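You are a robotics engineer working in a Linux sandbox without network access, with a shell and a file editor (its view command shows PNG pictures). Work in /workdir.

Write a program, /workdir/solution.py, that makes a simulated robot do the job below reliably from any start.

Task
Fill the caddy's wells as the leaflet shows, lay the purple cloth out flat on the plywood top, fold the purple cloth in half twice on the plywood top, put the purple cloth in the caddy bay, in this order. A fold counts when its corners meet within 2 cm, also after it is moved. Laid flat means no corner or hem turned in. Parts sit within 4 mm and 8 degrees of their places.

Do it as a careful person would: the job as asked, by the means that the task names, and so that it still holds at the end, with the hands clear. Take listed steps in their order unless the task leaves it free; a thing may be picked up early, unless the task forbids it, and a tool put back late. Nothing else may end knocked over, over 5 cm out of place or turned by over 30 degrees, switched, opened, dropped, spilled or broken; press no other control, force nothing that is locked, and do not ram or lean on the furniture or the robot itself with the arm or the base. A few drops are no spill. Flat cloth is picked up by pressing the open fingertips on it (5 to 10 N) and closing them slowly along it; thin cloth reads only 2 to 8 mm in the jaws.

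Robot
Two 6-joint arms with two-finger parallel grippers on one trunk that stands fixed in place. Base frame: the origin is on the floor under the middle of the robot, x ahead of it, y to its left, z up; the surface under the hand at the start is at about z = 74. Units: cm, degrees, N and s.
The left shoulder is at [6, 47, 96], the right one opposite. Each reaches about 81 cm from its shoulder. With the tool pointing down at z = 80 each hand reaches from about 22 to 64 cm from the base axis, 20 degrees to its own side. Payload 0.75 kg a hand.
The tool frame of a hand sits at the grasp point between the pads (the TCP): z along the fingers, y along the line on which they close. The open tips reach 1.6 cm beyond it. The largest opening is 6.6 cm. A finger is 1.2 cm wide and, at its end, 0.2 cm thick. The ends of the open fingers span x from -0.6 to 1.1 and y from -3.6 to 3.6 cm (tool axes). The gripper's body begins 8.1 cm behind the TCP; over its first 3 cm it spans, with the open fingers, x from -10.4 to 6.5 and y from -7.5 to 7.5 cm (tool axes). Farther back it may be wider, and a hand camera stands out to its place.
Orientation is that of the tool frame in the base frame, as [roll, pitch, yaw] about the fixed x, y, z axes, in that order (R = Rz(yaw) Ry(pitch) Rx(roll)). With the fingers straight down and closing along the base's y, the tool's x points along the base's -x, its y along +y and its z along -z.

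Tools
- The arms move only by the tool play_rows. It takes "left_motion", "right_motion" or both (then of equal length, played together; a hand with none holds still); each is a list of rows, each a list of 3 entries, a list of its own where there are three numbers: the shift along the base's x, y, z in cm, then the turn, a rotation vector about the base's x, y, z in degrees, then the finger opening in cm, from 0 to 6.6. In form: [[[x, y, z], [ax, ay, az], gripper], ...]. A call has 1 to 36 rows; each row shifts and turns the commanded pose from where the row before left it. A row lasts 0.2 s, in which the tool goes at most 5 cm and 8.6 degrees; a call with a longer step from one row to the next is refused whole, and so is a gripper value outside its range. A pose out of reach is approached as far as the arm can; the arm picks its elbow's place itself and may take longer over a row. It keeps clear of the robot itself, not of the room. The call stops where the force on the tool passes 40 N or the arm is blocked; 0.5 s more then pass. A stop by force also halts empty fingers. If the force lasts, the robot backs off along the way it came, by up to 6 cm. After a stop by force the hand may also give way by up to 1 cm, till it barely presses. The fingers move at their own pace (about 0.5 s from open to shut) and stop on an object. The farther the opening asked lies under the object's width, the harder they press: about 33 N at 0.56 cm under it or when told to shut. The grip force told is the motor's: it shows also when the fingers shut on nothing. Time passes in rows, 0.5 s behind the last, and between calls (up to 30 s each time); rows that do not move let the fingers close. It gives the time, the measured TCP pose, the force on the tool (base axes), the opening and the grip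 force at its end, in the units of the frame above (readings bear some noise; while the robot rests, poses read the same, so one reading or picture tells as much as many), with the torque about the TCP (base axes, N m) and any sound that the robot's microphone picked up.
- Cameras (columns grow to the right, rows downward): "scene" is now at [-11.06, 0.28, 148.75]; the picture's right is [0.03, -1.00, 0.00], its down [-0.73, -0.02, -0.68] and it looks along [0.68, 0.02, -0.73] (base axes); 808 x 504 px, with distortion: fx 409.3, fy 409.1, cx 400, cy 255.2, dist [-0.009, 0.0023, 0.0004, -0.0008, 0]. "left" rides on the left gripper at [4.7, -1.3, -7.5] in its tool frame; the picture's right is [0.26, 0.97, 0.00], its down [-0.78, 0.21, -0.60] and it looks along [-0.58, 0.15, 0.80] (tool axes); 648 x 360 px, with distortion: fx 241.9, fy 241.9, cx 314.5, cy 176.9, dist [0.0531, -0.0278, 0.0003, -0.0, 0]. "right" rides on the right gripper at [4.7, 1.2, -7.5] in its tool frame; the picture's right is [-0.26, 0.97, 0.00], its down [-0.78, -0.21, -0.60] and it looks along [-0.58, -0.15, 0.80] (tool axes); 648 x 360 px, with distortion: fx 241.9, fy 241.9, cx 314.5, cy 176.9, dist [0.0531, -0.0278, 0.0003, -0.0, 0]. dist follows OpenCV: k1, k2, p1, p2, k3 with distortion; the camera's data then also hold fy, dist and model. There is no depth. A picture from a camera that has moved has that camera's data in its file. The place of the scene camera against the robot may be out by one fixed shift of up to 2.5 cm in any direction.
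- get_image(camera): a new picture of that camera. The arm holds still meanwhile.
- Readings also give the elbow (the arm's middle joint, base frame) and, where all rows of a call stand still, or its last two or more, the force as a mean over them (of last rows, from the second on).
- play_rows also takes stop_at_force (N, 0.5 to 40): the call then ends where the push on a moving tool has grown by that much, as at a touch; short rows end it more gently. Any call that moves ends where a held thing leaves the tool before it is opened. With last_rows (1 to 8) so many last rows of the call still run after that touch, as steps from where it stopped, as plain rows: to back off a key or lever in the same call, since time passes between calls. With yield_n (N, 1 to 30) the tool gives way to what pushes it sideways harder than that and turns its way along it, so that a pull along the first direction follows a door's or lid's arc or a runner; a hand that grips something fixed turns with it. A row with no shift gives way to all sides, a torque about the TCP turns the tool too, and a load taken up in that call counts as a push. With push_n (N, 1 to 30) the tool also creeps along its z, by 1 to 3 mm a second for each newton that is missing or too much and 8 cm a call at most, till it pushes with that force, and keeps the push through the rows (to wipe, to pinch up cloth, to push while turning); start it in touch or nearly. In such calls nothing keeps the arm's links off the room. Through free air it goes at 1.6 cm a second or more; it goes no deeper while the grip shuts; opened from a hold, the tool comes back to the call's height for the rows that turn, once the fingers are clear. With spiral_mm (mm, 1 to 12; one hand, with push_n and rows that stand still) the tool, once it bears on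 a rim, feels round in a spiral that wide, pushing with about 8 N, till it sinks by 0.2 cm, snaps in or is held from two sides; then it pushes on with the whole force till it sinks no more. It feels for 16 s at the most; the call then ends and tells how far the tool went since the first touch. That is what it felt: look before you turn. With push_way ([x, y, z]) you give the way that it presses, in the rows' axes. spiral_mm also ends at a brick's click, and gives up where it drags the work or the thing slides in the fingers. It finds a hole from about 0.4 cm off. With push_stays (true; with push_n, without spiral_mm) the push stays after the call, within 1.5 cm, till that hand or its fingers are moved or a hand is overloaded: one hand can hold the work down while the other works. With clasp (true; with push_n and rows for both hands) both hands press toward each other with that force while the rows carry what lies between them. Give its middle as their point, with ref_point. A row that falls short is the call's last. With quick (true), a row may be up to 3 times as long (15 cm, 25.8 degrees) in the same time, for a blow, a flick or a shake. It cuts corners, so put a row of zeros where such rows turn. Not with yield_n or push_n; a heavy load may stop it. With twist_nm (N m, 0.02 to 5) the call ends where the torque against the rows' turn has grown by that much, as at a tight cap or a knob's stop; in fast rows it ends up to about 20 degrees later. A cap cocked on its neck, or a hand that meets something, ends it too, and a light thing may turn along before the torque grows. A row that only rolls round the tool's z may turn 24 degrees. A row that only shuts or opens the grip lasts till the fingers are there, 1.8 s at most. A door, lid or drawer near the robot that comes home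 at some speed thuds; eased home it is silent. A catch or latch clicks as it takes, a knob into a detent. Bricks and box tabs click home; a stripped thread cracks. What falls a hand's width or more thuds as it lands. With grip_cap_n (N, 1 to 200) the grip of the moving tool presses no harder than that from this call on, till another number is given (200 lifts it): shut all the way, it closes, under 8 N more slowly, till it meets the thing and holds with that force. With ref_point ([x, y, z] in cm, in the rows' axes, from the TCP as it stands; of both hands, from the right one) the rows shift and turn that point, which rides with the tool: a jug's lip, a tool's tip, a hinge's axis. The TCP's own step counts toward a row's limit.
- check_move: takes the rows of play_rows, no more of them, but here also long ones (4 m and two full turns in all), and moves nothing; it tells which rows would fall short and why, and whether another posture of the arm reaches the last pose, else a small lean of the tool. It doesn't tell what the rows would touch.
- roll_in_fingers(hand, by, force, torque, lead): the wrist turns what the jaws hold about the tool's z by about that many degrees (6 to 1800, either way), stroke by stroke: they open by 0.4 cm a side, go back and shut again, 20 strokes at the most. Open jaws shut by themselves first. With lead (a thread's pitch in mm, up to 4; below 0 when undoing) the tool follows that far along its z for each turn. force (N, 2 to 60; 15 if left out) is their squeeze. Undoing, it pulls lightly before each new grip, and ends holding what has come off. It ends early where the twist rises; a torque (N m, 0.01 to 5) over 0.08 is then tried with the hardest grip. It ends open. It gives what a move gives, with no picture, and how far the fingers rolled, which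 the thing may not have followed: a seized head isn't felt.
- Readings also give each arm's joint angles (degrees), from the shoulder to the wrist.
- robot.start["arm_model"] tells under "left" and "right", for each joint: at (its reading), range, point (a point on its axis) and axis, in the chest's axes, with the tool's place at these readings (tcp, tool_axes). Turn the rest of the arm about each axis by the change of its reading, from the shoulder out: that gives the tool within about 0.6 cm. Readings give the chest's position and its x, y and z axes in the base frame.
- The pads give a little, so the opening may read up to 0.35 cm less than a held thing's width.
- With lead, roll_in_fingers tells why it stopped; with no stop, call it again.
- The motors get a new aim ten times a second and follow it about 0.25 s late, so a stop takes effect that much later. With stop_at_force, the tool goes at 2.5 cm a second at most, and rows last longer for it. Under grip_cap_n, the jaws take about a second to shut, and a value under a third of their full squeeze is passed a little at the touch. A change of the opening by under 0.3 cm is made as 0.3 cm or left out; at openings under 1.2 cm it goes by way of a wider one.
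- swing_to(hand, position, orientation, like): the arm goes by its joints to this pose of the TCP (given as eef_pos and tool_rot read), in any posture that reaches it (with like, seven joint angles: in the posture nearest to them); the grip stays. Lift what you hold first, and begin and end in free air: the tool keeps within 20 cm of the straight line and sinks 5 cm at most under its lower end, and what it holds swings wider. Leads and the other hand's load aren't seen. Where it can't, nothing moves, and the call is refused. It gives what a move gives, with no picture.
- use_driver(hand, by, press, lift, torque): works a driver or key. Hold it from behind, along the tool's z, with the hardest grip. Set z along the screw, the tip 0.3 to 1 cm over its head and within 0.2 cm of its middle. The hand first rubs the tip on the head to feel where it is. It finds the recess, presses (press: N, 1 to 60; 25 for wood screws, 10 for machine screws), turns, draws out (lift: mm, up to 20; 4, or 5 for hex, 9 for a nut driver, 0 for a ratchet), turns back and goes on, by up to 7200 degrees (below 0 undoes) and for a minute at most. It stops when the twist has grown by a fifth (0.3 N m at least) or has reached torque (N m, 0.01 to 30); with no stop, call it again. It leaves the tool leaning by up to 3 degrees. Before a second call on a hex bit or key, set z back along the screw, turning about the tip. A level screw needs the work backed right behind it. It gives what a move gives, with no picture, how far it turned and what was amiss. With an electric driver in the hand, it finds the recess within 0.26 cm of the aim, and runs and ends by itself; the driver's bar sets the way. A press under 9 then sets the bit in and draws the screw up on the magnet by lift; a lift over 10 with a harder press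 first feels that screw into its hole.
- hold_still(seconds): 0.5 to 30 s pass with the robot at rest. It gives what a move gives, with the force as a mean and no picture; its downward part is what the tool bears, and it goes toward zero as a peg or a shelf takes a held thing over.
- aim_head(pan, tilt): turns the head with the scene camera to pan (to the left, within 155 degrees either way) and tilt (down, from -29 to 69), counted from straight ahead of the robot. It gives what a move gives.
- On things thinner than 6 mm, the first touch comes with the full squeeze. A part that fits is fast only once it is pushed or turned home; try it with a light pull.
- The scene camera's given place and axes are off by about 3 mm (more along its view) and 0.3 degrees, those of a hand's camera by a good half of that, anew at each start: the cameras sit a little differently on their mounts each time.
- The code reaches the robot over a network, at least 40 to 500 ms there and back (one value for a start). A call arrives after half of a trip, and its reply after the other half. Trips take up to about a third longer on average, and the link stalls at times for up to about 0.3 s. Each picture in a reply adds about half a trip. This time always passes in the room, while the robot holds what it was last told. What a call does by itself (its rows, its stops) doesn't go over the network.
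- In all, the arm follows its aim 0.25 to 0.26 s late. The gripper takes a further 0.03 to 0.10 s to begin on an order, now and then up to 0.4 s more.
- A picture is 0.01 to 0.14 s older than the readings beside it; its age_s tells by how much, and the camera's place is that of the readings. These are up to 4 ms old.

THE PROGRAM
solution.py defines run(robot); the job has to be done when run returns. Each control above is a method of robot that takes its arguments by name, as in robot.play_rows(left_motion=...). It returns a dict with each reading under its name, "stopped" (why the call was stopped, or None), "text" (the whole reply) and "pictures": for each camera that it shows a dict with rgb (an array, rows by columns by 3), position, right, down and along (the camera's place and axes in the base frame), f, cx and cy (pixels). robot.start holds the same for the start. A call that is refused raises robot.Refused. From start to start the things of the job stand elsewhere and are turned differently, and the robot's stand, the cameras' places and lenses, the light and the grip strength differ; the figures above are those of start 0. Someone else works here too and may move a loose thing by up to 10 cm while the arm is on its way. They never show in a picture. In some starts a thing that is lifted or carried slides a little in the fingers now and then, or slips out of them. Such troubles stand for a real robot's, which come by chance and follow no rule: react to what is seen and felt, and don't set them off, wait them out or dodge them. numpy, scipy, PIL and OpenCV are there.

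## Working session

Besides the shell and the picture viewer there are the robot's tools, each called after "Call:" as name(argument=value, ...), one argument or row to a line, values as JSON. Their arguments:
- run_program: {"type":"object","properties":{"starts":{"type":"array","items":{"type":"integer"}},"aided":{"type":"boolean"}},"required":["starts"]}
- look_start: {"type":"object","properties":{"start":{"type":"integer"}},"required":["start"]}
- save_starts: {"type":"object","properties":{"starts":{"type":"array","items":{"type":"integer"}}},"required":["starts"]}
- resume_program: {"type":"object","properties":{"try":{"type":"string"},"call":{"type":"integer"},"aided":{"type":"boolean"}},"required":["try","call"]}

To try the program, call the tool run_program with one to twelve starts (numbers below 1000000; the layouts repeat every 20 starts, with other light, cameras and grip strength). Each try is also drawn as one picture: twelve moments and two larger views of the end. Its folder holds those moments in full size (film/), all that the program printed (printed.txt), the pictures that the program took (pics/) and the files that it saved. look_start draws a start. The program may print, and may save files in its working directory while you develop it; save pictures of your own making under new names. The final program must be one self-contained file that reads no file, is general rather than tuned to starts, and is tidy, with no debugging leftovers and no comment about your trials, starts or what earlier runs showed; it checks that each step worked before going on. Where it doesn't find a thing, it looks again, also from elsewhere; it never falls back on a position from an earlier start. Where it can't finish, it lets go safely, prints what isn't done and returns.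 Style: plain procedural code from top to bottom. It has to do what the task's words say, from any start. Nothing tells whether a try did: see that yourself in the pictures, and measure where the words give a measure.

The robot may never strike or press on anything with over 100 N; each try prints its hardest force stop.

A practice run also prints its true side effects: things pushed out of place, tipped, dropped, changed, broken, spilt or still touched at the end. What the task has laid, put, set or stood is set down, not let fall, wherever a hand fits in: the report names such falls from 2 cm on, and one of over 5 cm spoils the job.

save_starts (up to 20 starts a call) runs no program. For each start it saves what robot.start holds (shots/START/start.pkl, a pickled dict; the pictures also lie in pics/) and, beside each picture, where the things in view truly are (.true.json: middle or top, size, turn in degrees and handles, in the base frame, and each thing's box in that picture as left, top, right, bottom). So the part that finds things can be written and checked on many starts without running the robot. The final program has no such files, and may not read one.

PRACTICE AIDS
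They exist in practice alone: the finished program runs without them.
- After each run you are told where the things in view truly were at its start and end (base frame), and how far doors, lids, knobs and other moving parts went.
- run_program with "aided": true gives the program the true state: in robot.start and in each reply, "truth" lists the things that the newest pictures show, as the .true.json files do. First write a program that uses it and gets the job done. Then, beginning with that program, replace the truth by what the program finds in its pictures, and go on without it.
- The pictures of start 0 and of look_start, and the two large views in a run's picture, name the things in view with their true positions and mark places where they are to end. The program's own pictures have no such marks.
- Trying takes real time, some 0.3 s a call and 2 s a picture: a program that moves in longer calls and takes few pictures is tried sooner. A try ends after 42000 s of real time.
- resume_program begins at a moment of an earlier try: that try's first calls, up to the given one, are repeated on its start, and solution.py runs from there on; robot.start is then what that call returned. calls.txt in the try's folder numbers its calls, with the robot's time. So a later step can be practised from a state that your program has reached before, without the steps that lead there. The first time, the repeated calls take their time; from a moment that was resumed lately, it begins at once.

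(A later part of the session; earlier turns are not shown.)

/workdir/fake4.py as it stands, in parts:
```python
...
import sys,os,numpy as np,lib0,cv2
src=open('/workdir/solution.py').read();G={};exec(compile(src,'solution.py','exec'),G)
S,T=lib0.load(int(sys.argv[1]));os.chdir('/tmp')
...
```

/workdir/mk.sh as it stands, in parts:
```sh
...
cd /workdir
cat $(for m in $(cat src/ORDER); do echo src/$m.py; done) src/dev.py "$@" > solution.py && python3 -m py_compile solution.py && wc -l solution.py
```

```bash
cd /workdir && cat src/packet.py src/clothsee.py
```

```text
# -------------------------------------- the second fold, and into the bay

# All layers of a folded cloth are held only by their faces, where they stand out over the top's left edge.
HEM_OVERHANG, JAWS_OUT, FACE_LEAN, FACE_OPENING = 2.0, 0.25, 75, 6.0
# The upper half is laid so much longer than the lower, for it creeps back when the cloth is carried.
UPPER_LEAD = 0.35
# The way of the fingertips in the second fold: as shares of their reach from its line, along and up, and the tool's lean.
TURNING = ((0.8, 0.27, 50), (0.5, 0.55, 25), (0.0, 0.82, -5), (-0.5, 0.62, -35), (-0.88, 0.28, -45))
# How far right of the bay's middle the folded cloth's edge is seen when it lies in the middle.
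SEEN_IN_BAY = 8.65


def folded_box(outline):
    """Middle, yaw (within 45 degrees) and the sides along x and y of the rectangle that fits the outline."""
    yaw = wrap(cv2.minAreaRect(outline.astype(np.float32))[2], 90)
    low, high = np.percentile(turned(outline, -yaw), [4, 96], axis=0)
    return turned((low + high) / 2, yaw), yaw, high - low


def fitted_box(points, box):
    """The box made to fit these points of its rim; a side that they don't show stays where it is."""
    middle, yaw, size = box

    def misses(values, scale):
        local = turned(points - middle, -yaw - values[4])
        gaps = np.c_[values[:2] - local, local - values[2:4]]
        ranked = np.sort(gaps, 1)
        return np.r_[ranked[:, 3] * (ranked[:, 2] < -1.0), 0.3 * scale * (values - np.r_[-size / 2, size / 2, 0])]

    values = np.r_[-size / 2, size / 2, 0]
    for scale in (1.0, 0.3):
        values = least_squares(misses, values, args=(scale,), loss="cauchy", f_scale=scale).x
    return middle + turned((values[:2] + values[2:4]) / 2, yaw + values[4]), yaw + values[4], values[2:4] - values[:2]


def box_from_above(job, box, azimuth=0):
    """The box of the folded cloth as the left hand's camera sees it, or None; and the picture. Of a strip it sees the open side."""
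    outline, seen, cam = close_outline(job, "left", box[0] + [5.0 if box[2][1] > 22 else -0.5, 0], 33, tool_rot(azimuth))
    if seen.sum() < 60:
        return None, cam
    if seen.mean() > 0.9:
        box = folded_box(outline)
    box = fitted_box(outline[seen], box)
    note("box", box, seen.mean())
    return box, cam


def box_on_top(job):
    """The box of the folded cloth as the head sees it, or None."""
    outline = look_at_cloth(job)
    return None if outline is None else folded_box(outline)


def measured_box(job, expected):
    """The box from above and the picture; where the cloth doesn't lie as expected, the head looks for it first."""
    box, cam = box_from_above(job, expected)
    if box is None or np.abs(box[2] - expected[2]).max() > 2 or np.linalg.norm(box[0] - expected[0]) > 4:
        box = box_on_top(job)
        note("LOOK AGAIN", expected, box)
        if box is not None:
            box, cam = box_from_above(job, box)
    return box, cam


def edge_place(job, box):
    """The place on the top's left edge where the folded cloth is pushed over it."""
    x = max(box[0][0], 35.0, near_edge(job) + 10)
    return np.array([x, left_edge(job, x)])


def hang_over_edge(job, box, quarters, overhang):
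    """Turn the folded cloth by so many quarter turns and push its left end over the top's edge. Gives its box there and the edge's y, or None."""
    length, (x, edge) = box[2][1], edge_place(job, box)
    for count in range(-quarters, 4):
        (middle, yaw, size), turns_left = box, max(-count, 0)
        swing, end = 100 * (turns_left > 0), np.array([x, edge + overhang - 7 - 6 * turns_left])
        shove(job, middle + turned([0, length / 2 - 7], yaw + swing), yaw, swing - yaw, end)
        box, cam = measured_box(job, (end + [0, 7 - length / 2], 0.0, size))
        if box is None or abs(box[2][1] - length) > 4:
            return None
        middle, yaw, size = box
        if turns_left:
            _gaps(job, "turned")  # DEV
            continue
        box = (middle + turned([0, (length - size[1]) / 2], yaw), yaw, np.array([size[0], length]))
        edge = edge_in_hand(job, cam, middle[0], 9.5)
        note("overhang", box[0][1] + length / 2 - edge, yaw, "seen", middle[1] + size[1] / 2 - edge); _gaps(job, "shoved")
        if abs(box[0][1] + length / 2 - edge - overhang) < 0.37 + 0.11 * count and abs(yaw) < 4 + count:
            return box, edge
    return None


def face_pose(job, xy, height, yaw, lean, slant):
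    """The pose with the fingertips at this place, pointing down and to the right by lean and away from the robot by slant."""
    rot = rot_z(yaw) @ rot_x(-lean) @ tool_rot(0, slant)
    return at_height(xy, job["table"] + height) - rot @ TIP, rot


def below_rim(job, spot, gap, height, yaw, lean, slant):
    """The pose with the lower of the open fingertips this far outside the top's edge, and this high."""
    pos, rot = face_pose(job, spot + [0, gap + 0.5 * abs(math.sin(math.radians(slant)))], height, yaw, lean, slant)
    return pos - rot[:, 1] * FACE_OPENING / 2, rot


def grip_faces(job, spot, *attitude):
    """Shut the left hand on the cloth that stands out at this spot of the edge, the lower finger rising along the top's side."""
    cross_to(job, "left", below_rim(job, spot, 4, 2.5, *attitude), FACE_OPENING)
    move(job, "left", [below_rim(job, spot, 4, -2.3, *attitude)], step=2.5)
    arrive(job, {"left": below_rim(job, spot, 1.2, -2.3, *attitude)}, 0.25, 2, step=1.5)
    low = below_rim(job, spot, JAWS_OUT, -1.9, *attitude)
    move(job, "left", [low], step=0.6, rest=1)
    _flaps(job, "open", ["left"], attitude[0], True)  # DEV
    drift = face_pose(job, spot + [0, JAWS_OUT], 0.4, *attitude)[0] - low[0]
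    play(job, "left", [(drift / 5, np.zeros(3), grip) for grip in (5.0, 4.0, 3.0, 2.0, 1.0)] + still_rows(0, 2), grip_cap_n=200)
    _flaps(job, "shut", ["left"], attitude[0], True)  # DEV
    return THINNEST_HOLD < job["left"]["opening"] < 2.0


def easiest(job, choices, poses_of):
    """The choice whose poses are least awkward for the left hand; each choice begins with its own cost."""
    costs = [choice[0] + sum(max(awkwardness(job, "left", pose, 1.0) - 5, 0) for pose in poses_of(*choice[1:])) for choice in choices]
    note("easiest", min(costs), choices[int(np.argmin(costs))])
    return choices[int(np.argmin(costs))][1:]


def release_faces(job, way):
    """Open the fingers a little and draw them off the cloth along way, level at first."""
    set_grip(job, "left", job["left"]["opening"] + 1.3)
    pose = aimed_pose(job, "left")
    move(job, "left", [(pose[0] + at_height(way * far, high), pose[1]) for far, high in ((1.5, 0.5), (3.0, 2.5), (3.0, 8))], step=1.5)


def take_by_faces(job, box, quarters, overhang, across, slants):
    """Push the folded cloth over the edge and grip it there, so far across from its middle line. Gives its box and the hand's slant, or None."""
    for turns in (quarters, 0, 0):
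        placed = hang_over_edge(job, box, turns, overhang)
        if placed is None:
            return None
        box, edge = placed
        along, line = direction(box[1] + 90), box[0] + turned([across, 0], box[1])
        spot = line + along * (edge - line[1]) / along[1]
        choices = [(0.3 * abs(lean - FACE_LEAN) + 0.1 * slant, lean, slant) for lean in range(45, 81, 5) for slant in slants]
        lean, slant = easiest(job, choices, lambda lean, slant: [below_rim(job, spot, 4, -2.3, box[1], lean, slant)])
        if grip_faces(job, spot, box[1], lean, slant):
            return box, slant
        release_faces(job, along)
    return None


def resting_corner(job, middle, yaw):
    """Where the head sees the far corner of the strip's right end, in the strip's axes."""
    outline = outline_of(scene_look(job), job["table"] + 0.2)
    points = np.zeros((0, 2)) if outline is None else turned(outline - middle, -yaw)
    return np.array([edge_along(points, 0, HALF / 2, 4 - HALF, 3), edge_along(points, 1, -HALF, 3.5, 3)])


def fold_again(job, box):
    """Turn the strip's left half over onto its right half. Gives the box where it should then lie, or None."""
    taken = take_by_faces(job, box, 0, HEM_OVERHANG, 1.0, (0, 10, 20))
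    if taken is None:
        return None
    (middle, yaw, size), slant = taken
    along, tips = direction(yaw + 90), fingertips(job, "left")[:2]
    reach = (tips - middle) @ along
    line, corner = tips - reach * along, resting_corner(job, middle, yaw)
    arc = [face_pose(job, line + along * far * reach, high * reach, yaw, lean, slant) for far, high, lean in TURNING]
    carry(job, {"left": arc[:3]}, step=2.2, rest=1)
    drift = turned(np.nan_to_num(resting_corner(job, middle, yaw) - corner), yaw)
    note("DRIFT", drift); _flaps(job, "arc 2", ["left"], yaw)
    held = carry(job, {"left": [(pos + at_height(drift, 0), rot) for pos, rot in arc[3:]]}, step=2.2)
    arrive(job, {"left": face_pose(job, line + drift - along * (reach + UPPER_LEAD), 1.5, yaw, TURNING[-1][2], slant)}, 0.25, 2, step=1.5)
    _flaps(job, "laid 2", ["left"], yaw, True)  # DEV
    release_faces(job, -along)
    return (middle + drift - along * HALF / 2, yaw, np.array([size[0], HALF])) if held else None


def bay_middle(job):
    return caddy_point(job["caddy"], (BAY_END + WALL - CADDY_HALF[0]) / 2, 0, 0)[:2]


def leaning_pose(job, xy, height, yaw, lean, slant):
    """A face pose that leans more where the arm's reach demands it."""
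    poses = [face_pose(job, xy, height, yaw, more, slant) for more in range(lean, 88, 3)]
    return max(poses, key=lambda pose: min(joint_margin(joints_at(job, "left", *pose)), 1))


def bay_path(job, grip, short, slant):
    """The poses in which the hanging cloth is set down at the bay's right side and laid back; grip is where it is held, from its middle."""
    yaw, hanging = job["caddy"]["yaw"], HALF / 2 + grip[1] - 0.5
    end = bay_middle(job) + turned(grip + [0, short - 1.0], yaw)
    stops = ((12, hanging + 5.5, 12), (12, hanging + 1.2, 12), (7, hanging - 1.5, 20), (3.5, hanging - 4.5, 28), (1, 4.5 + 0.3 * short, 36), (0, 2.0 + 0.5 * short, 42))
    return [leaning_pose(job, end - direction(yaw + 90) * far, high, yaw, lean, slant) for far, high, lean in stops]


def put_in_bay(job, box, quarters):
    """Take the folded cloth by its open end, so many quarter turns from the left, and lay it in the bay. Gives whether the hand held it."""
    overhang, across = HEM_OVERHANG + 0.2, -1.8
    spot, grip = edge_place(job, box) + [across, 0], np.array([across, box[2][1] / 2 - overhang + JAWS_OUT])
    choices = [(0.1 * abs(slant) + 3 * short + 0.1 * math.degrees(math.asin(-bay_path(job, grip, short, slant)[1][1][1, 2])), short, slant)
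               for short in (0, 1, 2, 3) for slant in range(-20, 41, 10)]
    short, slant = easiest(job, choices, lambda *choice: bay_path(job, grip, *choice) + [below_rim(job, spot, 4, -2.3, 0, 50, choice[1])])
    taken = take_by_faces(job, box, quarters, overhang, across, [slant])
    if taken is None:
        return False
    (middle, yaw, _), _ = taken
    along, spot = direction(yaw + 90), fingertips(job, "left")[:2]
    note("grip", grip, turned(spot - middle, -yaw), short, slant)
    track_caddy(job, scene_look(job))
    path = [face_pose(job, spot - along * far, high, yaw, lean, slant) for far, high, lean in ((1.75, 5, 45), (6, 11.5, 22), (12, 18, 12))]
    laying = bay_path(job, turned(spot - middle, -yaw), short, slant)
    halfway = leaning_pose(job, np.mean([path[-1][0], laying[0][0]], 0)[:2], 18, yaw, 12, slant)
    held = carry(job, {"left": path + [halfway, laying[0]]}, step=3, rest=2)
    _flaps(job, "hung 3", ["left"], 0, True)  # DEV
    held = held and carry(job, {"left": laying[1:3]}, step=1.4, rest=1)
    _flaps(job, "landed 3", ["left"], 0, True)  # DEV
    held = held and carry(job, {"left": laying[3:]}, step=1.6, rest=2)
    _flaps(job, "laid 3", ["left"], 0, True)  # DEV
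    release_faces(job, 0.6 * along)
    return held


def settle_in_bay(job, size):
    """Draw the folded cloth off the bay's left wall if it lies on that. Gives whether it then lies in the bay."""
    for tries_left in (2, 1, 0):
        box, _ = box_from_above(job, (bay_middle(job), job["caddy"]["yaw"], size), -90)
        if box is None:
            return False
        right = box[0] - turned([0, box[2][1] / 2], box[1])
        offset = turned(right - bay_middle(job), -job["caddy"]["yaw"]) + [0, SEEN_IN_BAY]
        note("in bay", offset, box); _gaps(job, "bay")
        if not (tries_left and 1.2 < offset[1] < 8):
            break
        park(job, "left")
        way = direction(job["caddy"]["yaw"] - 90)
        slide(job, right - 2.5 * way, right + (offset[1] - 2.5) * way, "right", 1.3)
        park(job, "right")
    return np.abs(offset).max() < 2.3 and box[2].max() < 18.5


# -------------------------------------------------------- seeing the cloth

CLOTH_SIDE = 30.0


def neutral_of(cam):
    """The camera's colour cast, read from the grey things in the picture."""
    values = tints(cam, 0)[::3, ::3].reshape(-1, 2)
    neutral = np.zeros(2)
    for width in (0.2, 0.12, 0.08):
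        near = values[np.linalg.norm(values - neutral, axis=1) < width]
        if len(near) > 100:
            neutral = np.median(near, 0)
    return neutral.astype(np.float32)


def purple_mask(cam):
    """The pixels of the largest purple thing in the picture."""
    red, blue = np.moveaxis(tints(cam, neutral_of(cam)), 2, 0)
    loose = cv2.morphologyEx(((blue > 0.08) & (red > 0.03)).astype(np.uint8), cv2.MORPH_OPEN, np.ones((2, 2), np.uint8))
    loose = np.roll(loose, (-1, -1), (0, 1)) | loose
    loose &= ((blue > 0.08) & (red > 0.03))
    count, labels = cv2.connectedComponents(cv2.morphologyEx(loose, cv2.MORPH_CLOSE, np.ones((3, 3), np.uint8)))
    sure = np.bincount(labels[(blue > 0.3) & (red > 0.14) & (red < blue + 0.15)], minlength=count)
    sure[0] = 0
    return ndimage.binary_fill_holes((sure > max(40, 0.15 * sure.max()))[labels]).astype(np.uint8)


def outline_of(cam, z):
    """The cloth's outline on the level plane z: points 0.25 cm apart, anticlockwise; None if it isn't in view."""
    smooth = cv2.GaussianBlur(cv2.resize(purple_mask(cam) * 255, None, fx=3, fy=3, interpolation=cv2.INTER_LINEAR), (0, 0), 1.2)
    contours, _ = cv2.findContours((smooth > 110).astype(np.uint8), cv2.RETR_EXTERNAL, cv2.CHAIN_APPROX_NONE)
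    if not contours:
        return None
    points = on_plane(cam, (max(contours, key=cv2.contourArea)[:, 0] - 1) / 3, z)[:, :2]
    if cv2.contourArea(points.astype(np.float32), True) < 0:
        points = points[::-1]
    points = ndimage.gaussian_filter1d(points, 1.5, axis=0, mode="wrap")
    along = np.r_[0, np.cumsum(np.linalg.norm(np.roll(points, -1, 0) - points, axis=1))]
    steps = np.arange(0, along[-1], 0.25)
    return np.stack([np.interp(steps, along[:-1], points[:, k], period=along[-1]) for k in (0, 1)], 1)


def area_of(outline):
    return cv2.contourArea(outline.astype(np.float32))


def middle_of(outline):
    moments = cv2.moments(outline.astype(np.float32))
    return np.array([moments["m10"], moments["m01"]]) / max(moments["m00"], 1e-6)


def tips_of(outline, arm=3.5, bluntest=142):
    """The outline's outward corners: place, opening angle and the direction into the cloth."""
    span = int(arm / 0.25)
    ahead, behind = np.roll(outline, -span, 0) - outline, np.roll(outline, span, 0) - outline
    angle = np.degrees(np.arctan2(ahead[:, 0] * behind[:, 1] - ahead[:, 1] * behind[:, 0], np.sum(ahead * behind, 1))) % 360
    found = np.flatnonzero((angle == ndimage.minimum_filter1d(angle, span + 1, mode="wrap")) & (angle < bluntest))
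    return [{"xy": outline[k], "angle": float(angle[k]), "inward": heading(ahead[k]) + angle[k] / 2, "index": int(k)}
            for k in found]


def squares_for(outline, seen):
    """Where the cloth would lie with its flaps opened, as middles and yaws: the likeliest first, then those nearly as likely."""
    tangent = np.roll(outline, -4, 0) - np.roll(outline, 4, 0)
    tangent /= np.maximum(np.linalg.norm(tangent, axis=1, keepdims=True), 1e-6)
    half, found = CLOTH_SIDE / 2, []
    for yaw in np.arange(-45, 45, 1.0):
        points, along = turned(outline, -yaw), np.abs(turned(tangent, -yaw))
        choices = []
        for values, slant in zip(points.T, along.T):
            shifts = np.array([values.min() + half, values.max() - half])[:, None] + np.outer([1, -1], np.arange(-0.2, 1.5, 0.1))
            beyond = np.abs(values - shifts[..., None]) - half
            on_hems = 0.25 * np.sum(np.exp(-(beyond / 0.7) ** 2) * (slant < 0.3) * seen - np.clip(beyond - 0.8, 0, 3), -1)
            choices.append([(merits.max(), tried[np.argmax(merits)]) for merits, tried in zip(on_hems, shifts)])
        found += [(a + b, yaw, x, y) for a, x in choices[0] for b, y in choices[1]]
    found.sort(reverse=True)
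    return [(turned([x, y], yaw), yaw) for score, yaw, x, y in found
            if score > found[0][0] - 5 and not 0 < abs(wrap(yaw - found[0][1], 90)) < 5]


def normals_of(outline, span=12):
    ahead = np.roll(outline, -span, 0) - np.roll(outline, span, 0)
    return turned(ahead / np.maximum(np.linalg.norm(ahead, axis=1, keepdims=True), 1e-6), -90)


def lacks_of(outline, middle, yaw):
    """How far each point of the outline has to move outward to get to this square's hems."""
    points, normals = turned(outline - middle, -yaw), turned(normals_of(outline), -yaw)
    return np.maximum(np.min((CLOTH_SIDE / 2 - np.sign(normals) * points) / np.maximum(np.abs(normals), 1e-3), 1), 0)


def depths_in(outline, points):
    contour = outline.astype(np.float32)
    return np.array([cv2.pointPolygonTest(contour, (float(x), float(y)), True) for x, y in points])


def look_at_cloth(job):
    """The cloth's outline as the head sees it with the hands out of the way; None if it isn't found."""
    rot = tool_rot(np.clip(heading(-aimed_pose(job, "left")[1][:, 0]), -60, 60))
    cross_to(job, "left", (PARK["left"] + [4, 0, -2], rot), rest=2)
    resync(job, ["left"])
    cam = scene_look(job)
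    return outline_of(cam, job["table"] + 0.2)


def close_outline(job, hand, target, distance, rot):
    """The cloth's outline in the hand's camera, which looks at target; which of its points are true edges; and the picture."""
    poses = [viewing_pose(job, hand, at_height(target, job["table"]), distance, tool_rot(heading(-rot[:, 0]), tilt))
             for tilt in sorted(range(-30, 41, 5), key=abs)]
    cross_to(job, hand, max(poses, key=lambda pose: min(joint_margin(joints_at(job, hand, *pose)), 2)), FULL_OPEN, rest=2)
    resync(job, [hand])
    return outline_in_hand(job, hand)


def outline_in_hand(job, hand):
    cam = hand_look(job, hand)
    outline = outline_of(cam, job["table"] + 0.2)
    if outline is None:
        return np.zeros((0, 2)), np.zeros(0, bool), cam
    cam["hidden"] = cv2.dilate(cam["hidden"], np.ones((7, 7), np.uint8))
    seen = visible(cam, project(cam, np.c_[outline, np.full(len(outline), job["table"] + 0.2)]))
    return outline, ndimage.minimum_filter1d(seen, 5, mode="wrap"), cam


def edge_in_hand(job, cam, x, covered):
    """The y of the top's left edge at x, as this picture shows it to both sides of the cloth, which may cover so much of each."""
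    expected, offsets = left_edge(job, x), np.arange(-3, 3.01, 0.1)
    places = lattice(x + np.r_[-13:-covered:0.3, covered:16:0.3], expected + offsets, [job["table"]])
    pixels = project(cam, places).reshape(-1, len(offsets), 2)
    pixels = pixels[visible(cam, pixels).all(1)]
    if len(pixels) < 8:
        note("edge unseen")
        return expected
    woodiness = np.median(sample(tints(cam, 0), pixels) @ unit(WOOD_TINT), 0)
    fall = -ndimage.gaussian_filter1d(woodiness, 2, order=1)[10:-10]
    note("edge", offsets[10 + np.argmax(fall)], fall.max(), len(pixels))
    return expected + offsets[10 + np.argmax(fall)] * (fall.max() > 0.012)
```

```bash
cd /workdir && cat > mkfinal.py <<'EOF'
"""Tidy build: the modules without their development lines -> final.py (and solution.py with 'install')."""
import ast, re, sys, builtins, collections
text = ''.join(open(f'src/{m}.py').read() for m in open('src/ORDER').read().split())
text = ''.join(l for l in text.splitlines(True) if not l.rstrip().endswith('# DEV'))
lines = text.splitlines(True)
drop = []
for node in ast.walk(ast.parse(text)):
    if isinstance(node, ast.Expr) and isinstance(node.value, ast.Call) and isinstance(node.value.func, ast.Name):
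        if node.value.func.id == 'note' or node.value.func.id.startswith('_'):
            drop.append(node)
for node in sorted(drop, key=lambda n: (n.lineno, n.col_offset), reverse=True):
    head, tail = lines[node.lineno - 1][:node.col_offset], lines[node.end_lineno - 1][node.end_col_offset:]
    rest = (head + tail).replace(';', '').strip()
    assert not rest, (node.lineno, rest)
    lines[node.lineno - 1:node.end_lineno] = [head + tail if head.strip() else '\0\n']
text = ''.join(l for l in lines if l.replace(';', '').strip() != '\0')
text = open('src/HEAD').read() + text
tree = ast.parse(text)
assert not re.search(r'\bnote\b|DEV|truth|\b_[a-z]+\(', text), re.findall(r'.*(?:\bnote\b|DEV|truth|\b_[a-z]+\().*', text)
loads = collections.Counter(n.id for n in ast.walk(tree) if isinstance(n, ast.Name) and isinstance(n.ctx, ast.Load))
top = set()
for node in tree.body:
    if isinstance(node, ast.FunctionDef):
        assert node.name not in top, node.name
        top.add(node.name)
    elif isinstance(node, ast.Assign):
        names = {n.id for t in node.targets for n in ast.walk(t) if isinstance(n, ast.Name)}
        assert not names & top, names
        top |= names
    elif isinstance(node, (ast.Import, ast.ImportFrom)):
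        top |= {(a.asname or a.name) for a in node.names}
print('unused at top:', sorted(n for n in top if not loads[n] and n != 'run'))
for node in tree.body:
    if isinstance(node, ast.FunctionDef):
        stored = {n.id for n in ast.walk(node) if isinstance(n, ast.Name) and isinstance(n.ctx, ast.Store)}
        stored |= {a.arg for n in ast.walk(node) if isinstance(n, ast.arguments) for a in n.args + n.kwonlyargs + [x for x in (n.vararg, n.kwarg) if x]}
        stored |= {n.name for n in ast.walk(node) if isinstance(n, (ast.FunctionDef, ast.ExceptHandler)) and n is not node}
        used = {n.id for n in ast.walk(node) if isinstance(n, ast.Name) and isinstance(n.ctx, ast.Load)}
        if stored - used - {'_'}: print('unused in', node.name, stored - used - {'_'})
        if used - stored - top - set(dir(builtins)): print('UNDEFINED in', node.name, used - stored - top - set(dir(builtins)))
        if stored & top: print('shadows in', node.name, stored & top)
print('longest line', max(map(len, text.splitlines())), 'lines', text.count('\n'), 'over 140:', sum(len(l) > 140 for l in text.splitlines()))
open('final.py', 'w').write(text)
if 'install' in sys.argv: open('solution.py', 'w').write(text)
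EOF
cat > src/HEAD <<'EOF'
"""Fill the caddy's wells, lay the purple cloth out flat, fold it in half twice and put it in the caddy's bay.

The right hand seats the parts. The left hand opens the cloth out, both make the first fold, and the left hand makes the
second fold and carries the cloth. All that is known of the robot and the room is kept in one dict, job.
Units are cm, degrees and N; a pose is a pair of a position and a rotation matrix, in the base frame.
"""
EOF
python3 mkfinal.py && cat src/calib.py && sed -n 1,60p src/caddy.py
```

```text
Traceback (most recent call last):
  File "/workdir/mkfinal.py", line 14, in <module>
    assert not rest, (node.lineno, rest)
           ^^^^^^^^
AssertionError: (2884, 'note("END", undone)')
```

```bash
cd /workdir; ls runs | tail -15
```

```text
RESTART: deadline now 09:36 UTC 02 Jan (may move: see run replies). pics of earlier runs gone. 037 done
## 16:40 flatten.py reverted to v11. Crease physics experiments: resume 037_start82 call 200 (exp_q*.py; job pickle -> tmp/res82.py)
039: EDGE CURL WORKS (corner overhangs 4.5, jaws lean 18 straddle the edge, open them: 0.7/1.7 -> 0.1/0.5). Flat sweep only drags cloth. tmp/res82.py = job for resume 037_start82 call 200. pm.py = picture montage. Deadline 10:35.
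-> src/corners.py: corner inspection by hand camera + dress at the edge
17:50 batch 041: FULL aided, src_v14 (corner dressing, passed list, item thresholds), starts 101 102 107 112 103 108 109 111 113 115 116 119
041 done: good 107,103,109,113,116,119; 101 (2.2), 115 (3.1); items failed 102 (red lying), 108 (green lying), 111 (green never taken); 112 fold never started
038_start82
039_start82
040_start82
041_start101
041_start102
041_start103
041_start107
041_start108
041_start109
041_start111
041_start112
041_start113
041_start115
041_start116
041_start119
```

```bash
cd /workdir && cat > mkfinal.py <<'EOF'
"""Tidy build: the modules without their development lines -> final.py (and solution.py with 'install')."""
import ast, re, sys, builtins, collections
text = ''.join(open(f'src/{m}.py').read() for m in open('src/ORDER').read().split())
text = ''.join(l for l in text.splitlines(True) if not l.rstrip().endswith('# DEV'))
lines = text.splitlines(True)
def is_dev(node):
    return (isinstance(node, ast.Expr) and isinstance(node.value, ast.Call) and isinstance(node.value.func, ast.Name)
            and (node.value.func.id == 'note' or node.value.func.id.startswith('_')))
statements = [n for n in ast.walk(ast.parse(text)) if isinstance(n, ast.stmt)]
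gone = {k for n in statements if is_dev(n) for k in range(n.lineno, n.end_lineno + 1)}
for n in statements:
    assert is_dev(n) or n.lineno not in gone, lines[n.lineno - 1]
text = open('src/HEAD').read() + ''.join(l for k, l in enumerate(lines, 1) if k not in gone)
tree = ast.parse(text)
assert not re.search(r'\bnote\b|DEV|truth|\b_[a-z]+\(', text), re.findall(r'.*(?:\bnote\b|DEV|truth|\b_[a-z]+\().*', text)
loads = collections.Counter(n.id for n in ast.walk(tree) if isinstance(n, ast.Name) and isinstance(n.ctx, ast.Load))
top = set()
for node in tree.body:
    if isinstance(node, ast.FunctionDef):
        assert node.name not in top, node.name
        top.add(node.name)
    elif isinstance(node, ast.Assign):
        names = {n.id for t in node.targets for n in ast.walk(t) if isinstance(n, ast.Name) and isinstance(n.ctx, ast.Store)}
        assert not names & top, names
        top |= names
    elif isinstance(node, (ast.Import, ast.ImportFrom)):
        top |= {(a.asname or a.name) for a in node.names}
print('unused at top:', sorted(n for n in top if not loads[n] and n != 'run'))
for node in tree.body:
    if isinstance(node, ast.FunctionDef):
        stored = {n.id for n in ast.walk(node) if isinstance(n, ast.Name) and isinstance(n.ctx, ast.Store)}
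        stored |= {a.arg for n in ast.walk(node) if isinstance(n, ast.arguments) for a in n.args + n.kwonlyargs + [x for x in (n.vararg, n.kwarg) if x]}
        stored |= {n.name for n in ast.walk(node) if isinstance(n, (ast.FunctionDef, ast.ExceptHandler)) and n is not node}
        used = {n.id for n in ast.walk(node) if isinstance(n, ast.Name) and isinstance(n.ctx, ast.Load)}
        if stored - used - {'_'}: print('unused in', node.name, stored - used - {'_'})
        if used - stored - top - set(dir(builtins)): print('UNDEFINED in', node.name, used - stored - top - set(dir(builtins)))
        if stored & top: print('shadows in', node.name, stored & top)
print('longest line', max(map(len, text.splitlines())), 'lines', text.count('\n'), 'over 140:', sum(len(l) > 140 for l in text.splitlines()))
open('final.py', 'w').write(text)
if 'install' in sys.argv: open('solution.py', 'w').write(text)
EOF
python3 mkfinal.py; cat src/calib.py; sed -n 1,45p src/caddy.py
```

```text
unused at top: []
shadows in coarse_turn {'turned'}
shadows in fit_part {'turned'}
unused in seating_costs {'row'}
shadows in measure_load {'slide'}
shadows in room_maps {'in_view'}
unused in corner_of {'outline'}
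longest line 168 lines 2842 over 140: 8


# ------------------------------------------ fitting the arms to the caddy

# Views of the caddy for an arm: turn from the line shoulder-caddy, tilt of the tool, distance of the camera.
CALIBRATION_VIEWS = [(0, 12, 29), (-65, 8, 26), (-35, 32, 23), (0, 40, 31), (35, 32, 23), (65, 8, 26)]


def find_caddy(job):
    """Find the caddy, the top and the leaflet in the scene picture, trying other head poses if need be."""
    for pan, tilt in ((0, 49), (-12, 45), (12, 54), (0, 40)):
        take_readings(job, job["robot"].aim_head(pan=pan, tilt=tilt))
        job["scene_error"] = np.zeros(6)
        cam = scene_look(job)
        fitted, caddy, _, count, share = fit_caddy(cam, search_caddy(cam, job["table"]),
                                                   [0.01, 0.01, 1.5, 0.3, 0.3, 0.01, 3, 3, 5], (4, 3, 2, 2))
        note("caddy", caddy["pos"], caddy["yaw"], count, share)
        if count > 120 and share > 0.6:
            job["caddy"] = caddy
            job["scene_error"] = np.r_[fitted["pos"] - cam["pos"], vec_rot(fitted["axes"].T @ cam["axes"])]
            job["light"]["scene"] = fitted["light"] = light_of(fitted, beside_caddy(job))
            if fitted["light"] and find_top(job, fitted):
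                return True
    return False


def add_sighting(job, cam, settled):
    """Fit the hand's camera to the caddy it sees, and the arm's errors to all such fits."""
    arm = job[cam["hand"]]
    spread = [0.6] * 3 + [1.5] * 3 if settled else [1.8] * 3 + [4.0] * 3
    start = coarse_turn(cam, job["caddy"], 3.0 if settled else 10.5)
    fitted, _, information, count, share = fit_caddy(cam, job["caddy"], spread + [1e-3] * 3, start=start)
    if count < 150 or share < 0.65:
        note("no sighting", count, share)
        return False
    doubt = 0.3 * np.linalg.inv(information + 1e-3 * np.eye(6)) + np.diag([0.02] * 3 + [0.05] * 3) ** 2
    sightings = arm["sightings"] + [(cam["q"], fitted["pos"], fitted["axes"], np.linalg.cholesky(np.linalg.inv(doubt)).T)]
    errors, misses = fit_errors(cam["hand"], arm["errors"], arm["mount"], sightings)
    note("sighting", count, share, "shift", fitted["pos"] - cam["pos"], "misses", misses.round(1))
    if misses.max() > 7:
        return False
    arm.update(errors=errors, sightings=sightings)
    return True


def calibration_pose(job, hand, swing, tilt, distance):
    """The reachable pose, high over the parts, that is nearest to the wanted view of the caddy."""
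    target = caddy_point(job["caddy"], 6, 0, CADDY_HEIGHT)
    toward = heading(target - SHOULDER[hand])
    best = (np.inf, None)
    for share in (1.0, 0.8, 0.6, 0.4):
        for more_tilt in (0, 7, 14, 21, 28):
            for farther in (0, 3, 6, 10, 15):
                pos, rot = viewing_pose(job, hand, target, distance + farther,
                                        tool_rot(toward + swing * share, tilt + more_tilt))
                cost = 30 * (1 - share) + 0.5 * more_tilt + farther
                if (cost < best[0] and pos[2] > job["table"] + 18 and 23 < pos[0] < target[0] + 7
                        and joint_margin(joints_at(job, hand, pos, rot)) > 3):
                    best = (cost, (pos, rot))
    return best[1]


def calibrate(job, hand):
    """Look at the caddy from several sides to learn where the hand truly is."""
    lights = []
    for view in CALIBRATION_VIEWS:
        pose = calibration_pose(job, hand, *view)
        if pose is not None:
            cross_to(job, hand, pose, FULL_OPEN, rest=2)
            cam = hand_look(job, hand)
            add_sighting(job, cam, len(job[hand]["sightings"]) >= 3)
            lights.append(light_of(placed_camera(job, cam), beside_caddy(job)))
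    lights = [light for light in lights if light]
    if lights:
        job["light"][hand] = (np.median([light[0] for light in lights], 0), np.median([light[1] for light in lights]))
    return len(job[hand]["sightings"]) >= 3 and bool(lights)


# ------------------------------------------------- the caddy and its wells

CADDY_HALF, CADDY_HEIGHT, BAY_END, BAY_FLOOR, WALL = (16.6, 10.4), 3.0, 3.4, 0.4, 0.6
WELLS = {"tin": ((12.81, 6.42), (5.78,)), "blue": ((13.21, -0.81), (4.67,)), "green": ((13.2, -7.23), (3.97, 4.0)),
         "red": ((6.61, 6.81), (2.8, 5.22)), "teal": ((6.81, 0.79), (3.58,)), "orange": ((6.81, -3.83), (2.68,)),
         "white": ((6.81, -8.14), (4.39, 2.41))}


def line_edges(a, b, normal, step):
    count = max(2, int(np.linalg.norm(np.subtract(b, a)) / step))
    share = (np.arange(count)[:, None] + 0.5) / count
    points = np.array(a, float) + share * np.subtract(b, a)
    return np.hstack([points, np.tile(unit(np.subtract(b, a)), (count, 1)), np.tile(normal, (count, 1))])


def rim_edges(middle, size, z, step):
    """Points round a circle or a rectangle: place, tangent and outward normal in each row."""
    if len(size) == 1:
        turn = np.linspace(0, 2 * np.pi, max(12, int(np.pi * size[0] / step)), endpoint=False)
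        out = np.stack([np.cos(turn), np.sin(turn), 0 * turn], 1)
        return np.hstack([at_height(middle, z) + out * size[0] / 2, np.cross(UP, out), out])
    sides = []
    for out in np.array([[1.0, 0, 0], [0, 1, 0], [-1, 0, 0], [0, -1, 0]]):
        along = np.cross(UP, out)
        half = np.array([size[0], size[1], 0]) / 2
        mid = at_height(middle, z) + out * half
        sides.append(line_edges(mid - along * (half - 0.15), mid + along * (half - 0.15), out, step))
    return np.vstack(sides)


def caddy_edges(caddy, eye, spacing=1.0):
    """The caddy's edges as seen from eye, with normals that point to the brighter side."""
    turn = rot_z(caddy["yaw"])
    local_eye = turn.T @ (eye - caddy["pos"])
    step = spacing * min(max(0.02 * local_eye[2] - 0.05, 0.2), 0.45)
    parts = [rim_edges(middle, size, CADDY_HEIGHT, step) for middle, size in WELLS.values()]
    top = rim_edges((0, 0), 2 * np.array(CADDY_HALF), CADDY_HEIGHT, 1.6 * step)
    facing = np.sum((local_eye - top[:, :3]) * top[:, 6:9], 1) > 0
    foot = top[facing] - [0, 0, CADDY_HEIGHT, 0, 0, 0, 0, 0, 0]
    brow = top[facing & (top[:, 0] > BAY_END)] * [1, 1, 1, 1, 1, 1, -1, -1, -1]
    inner = CADDY_HALF[1] - WALL - 0.3
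    parts += [top[~facing], foot, brow,
              line_edges((BAY_END, -inner, CADDY_HEIGHT), (BAY_END, inner, CADDY_HEIGHT), (1, 0, 0), step)]
```

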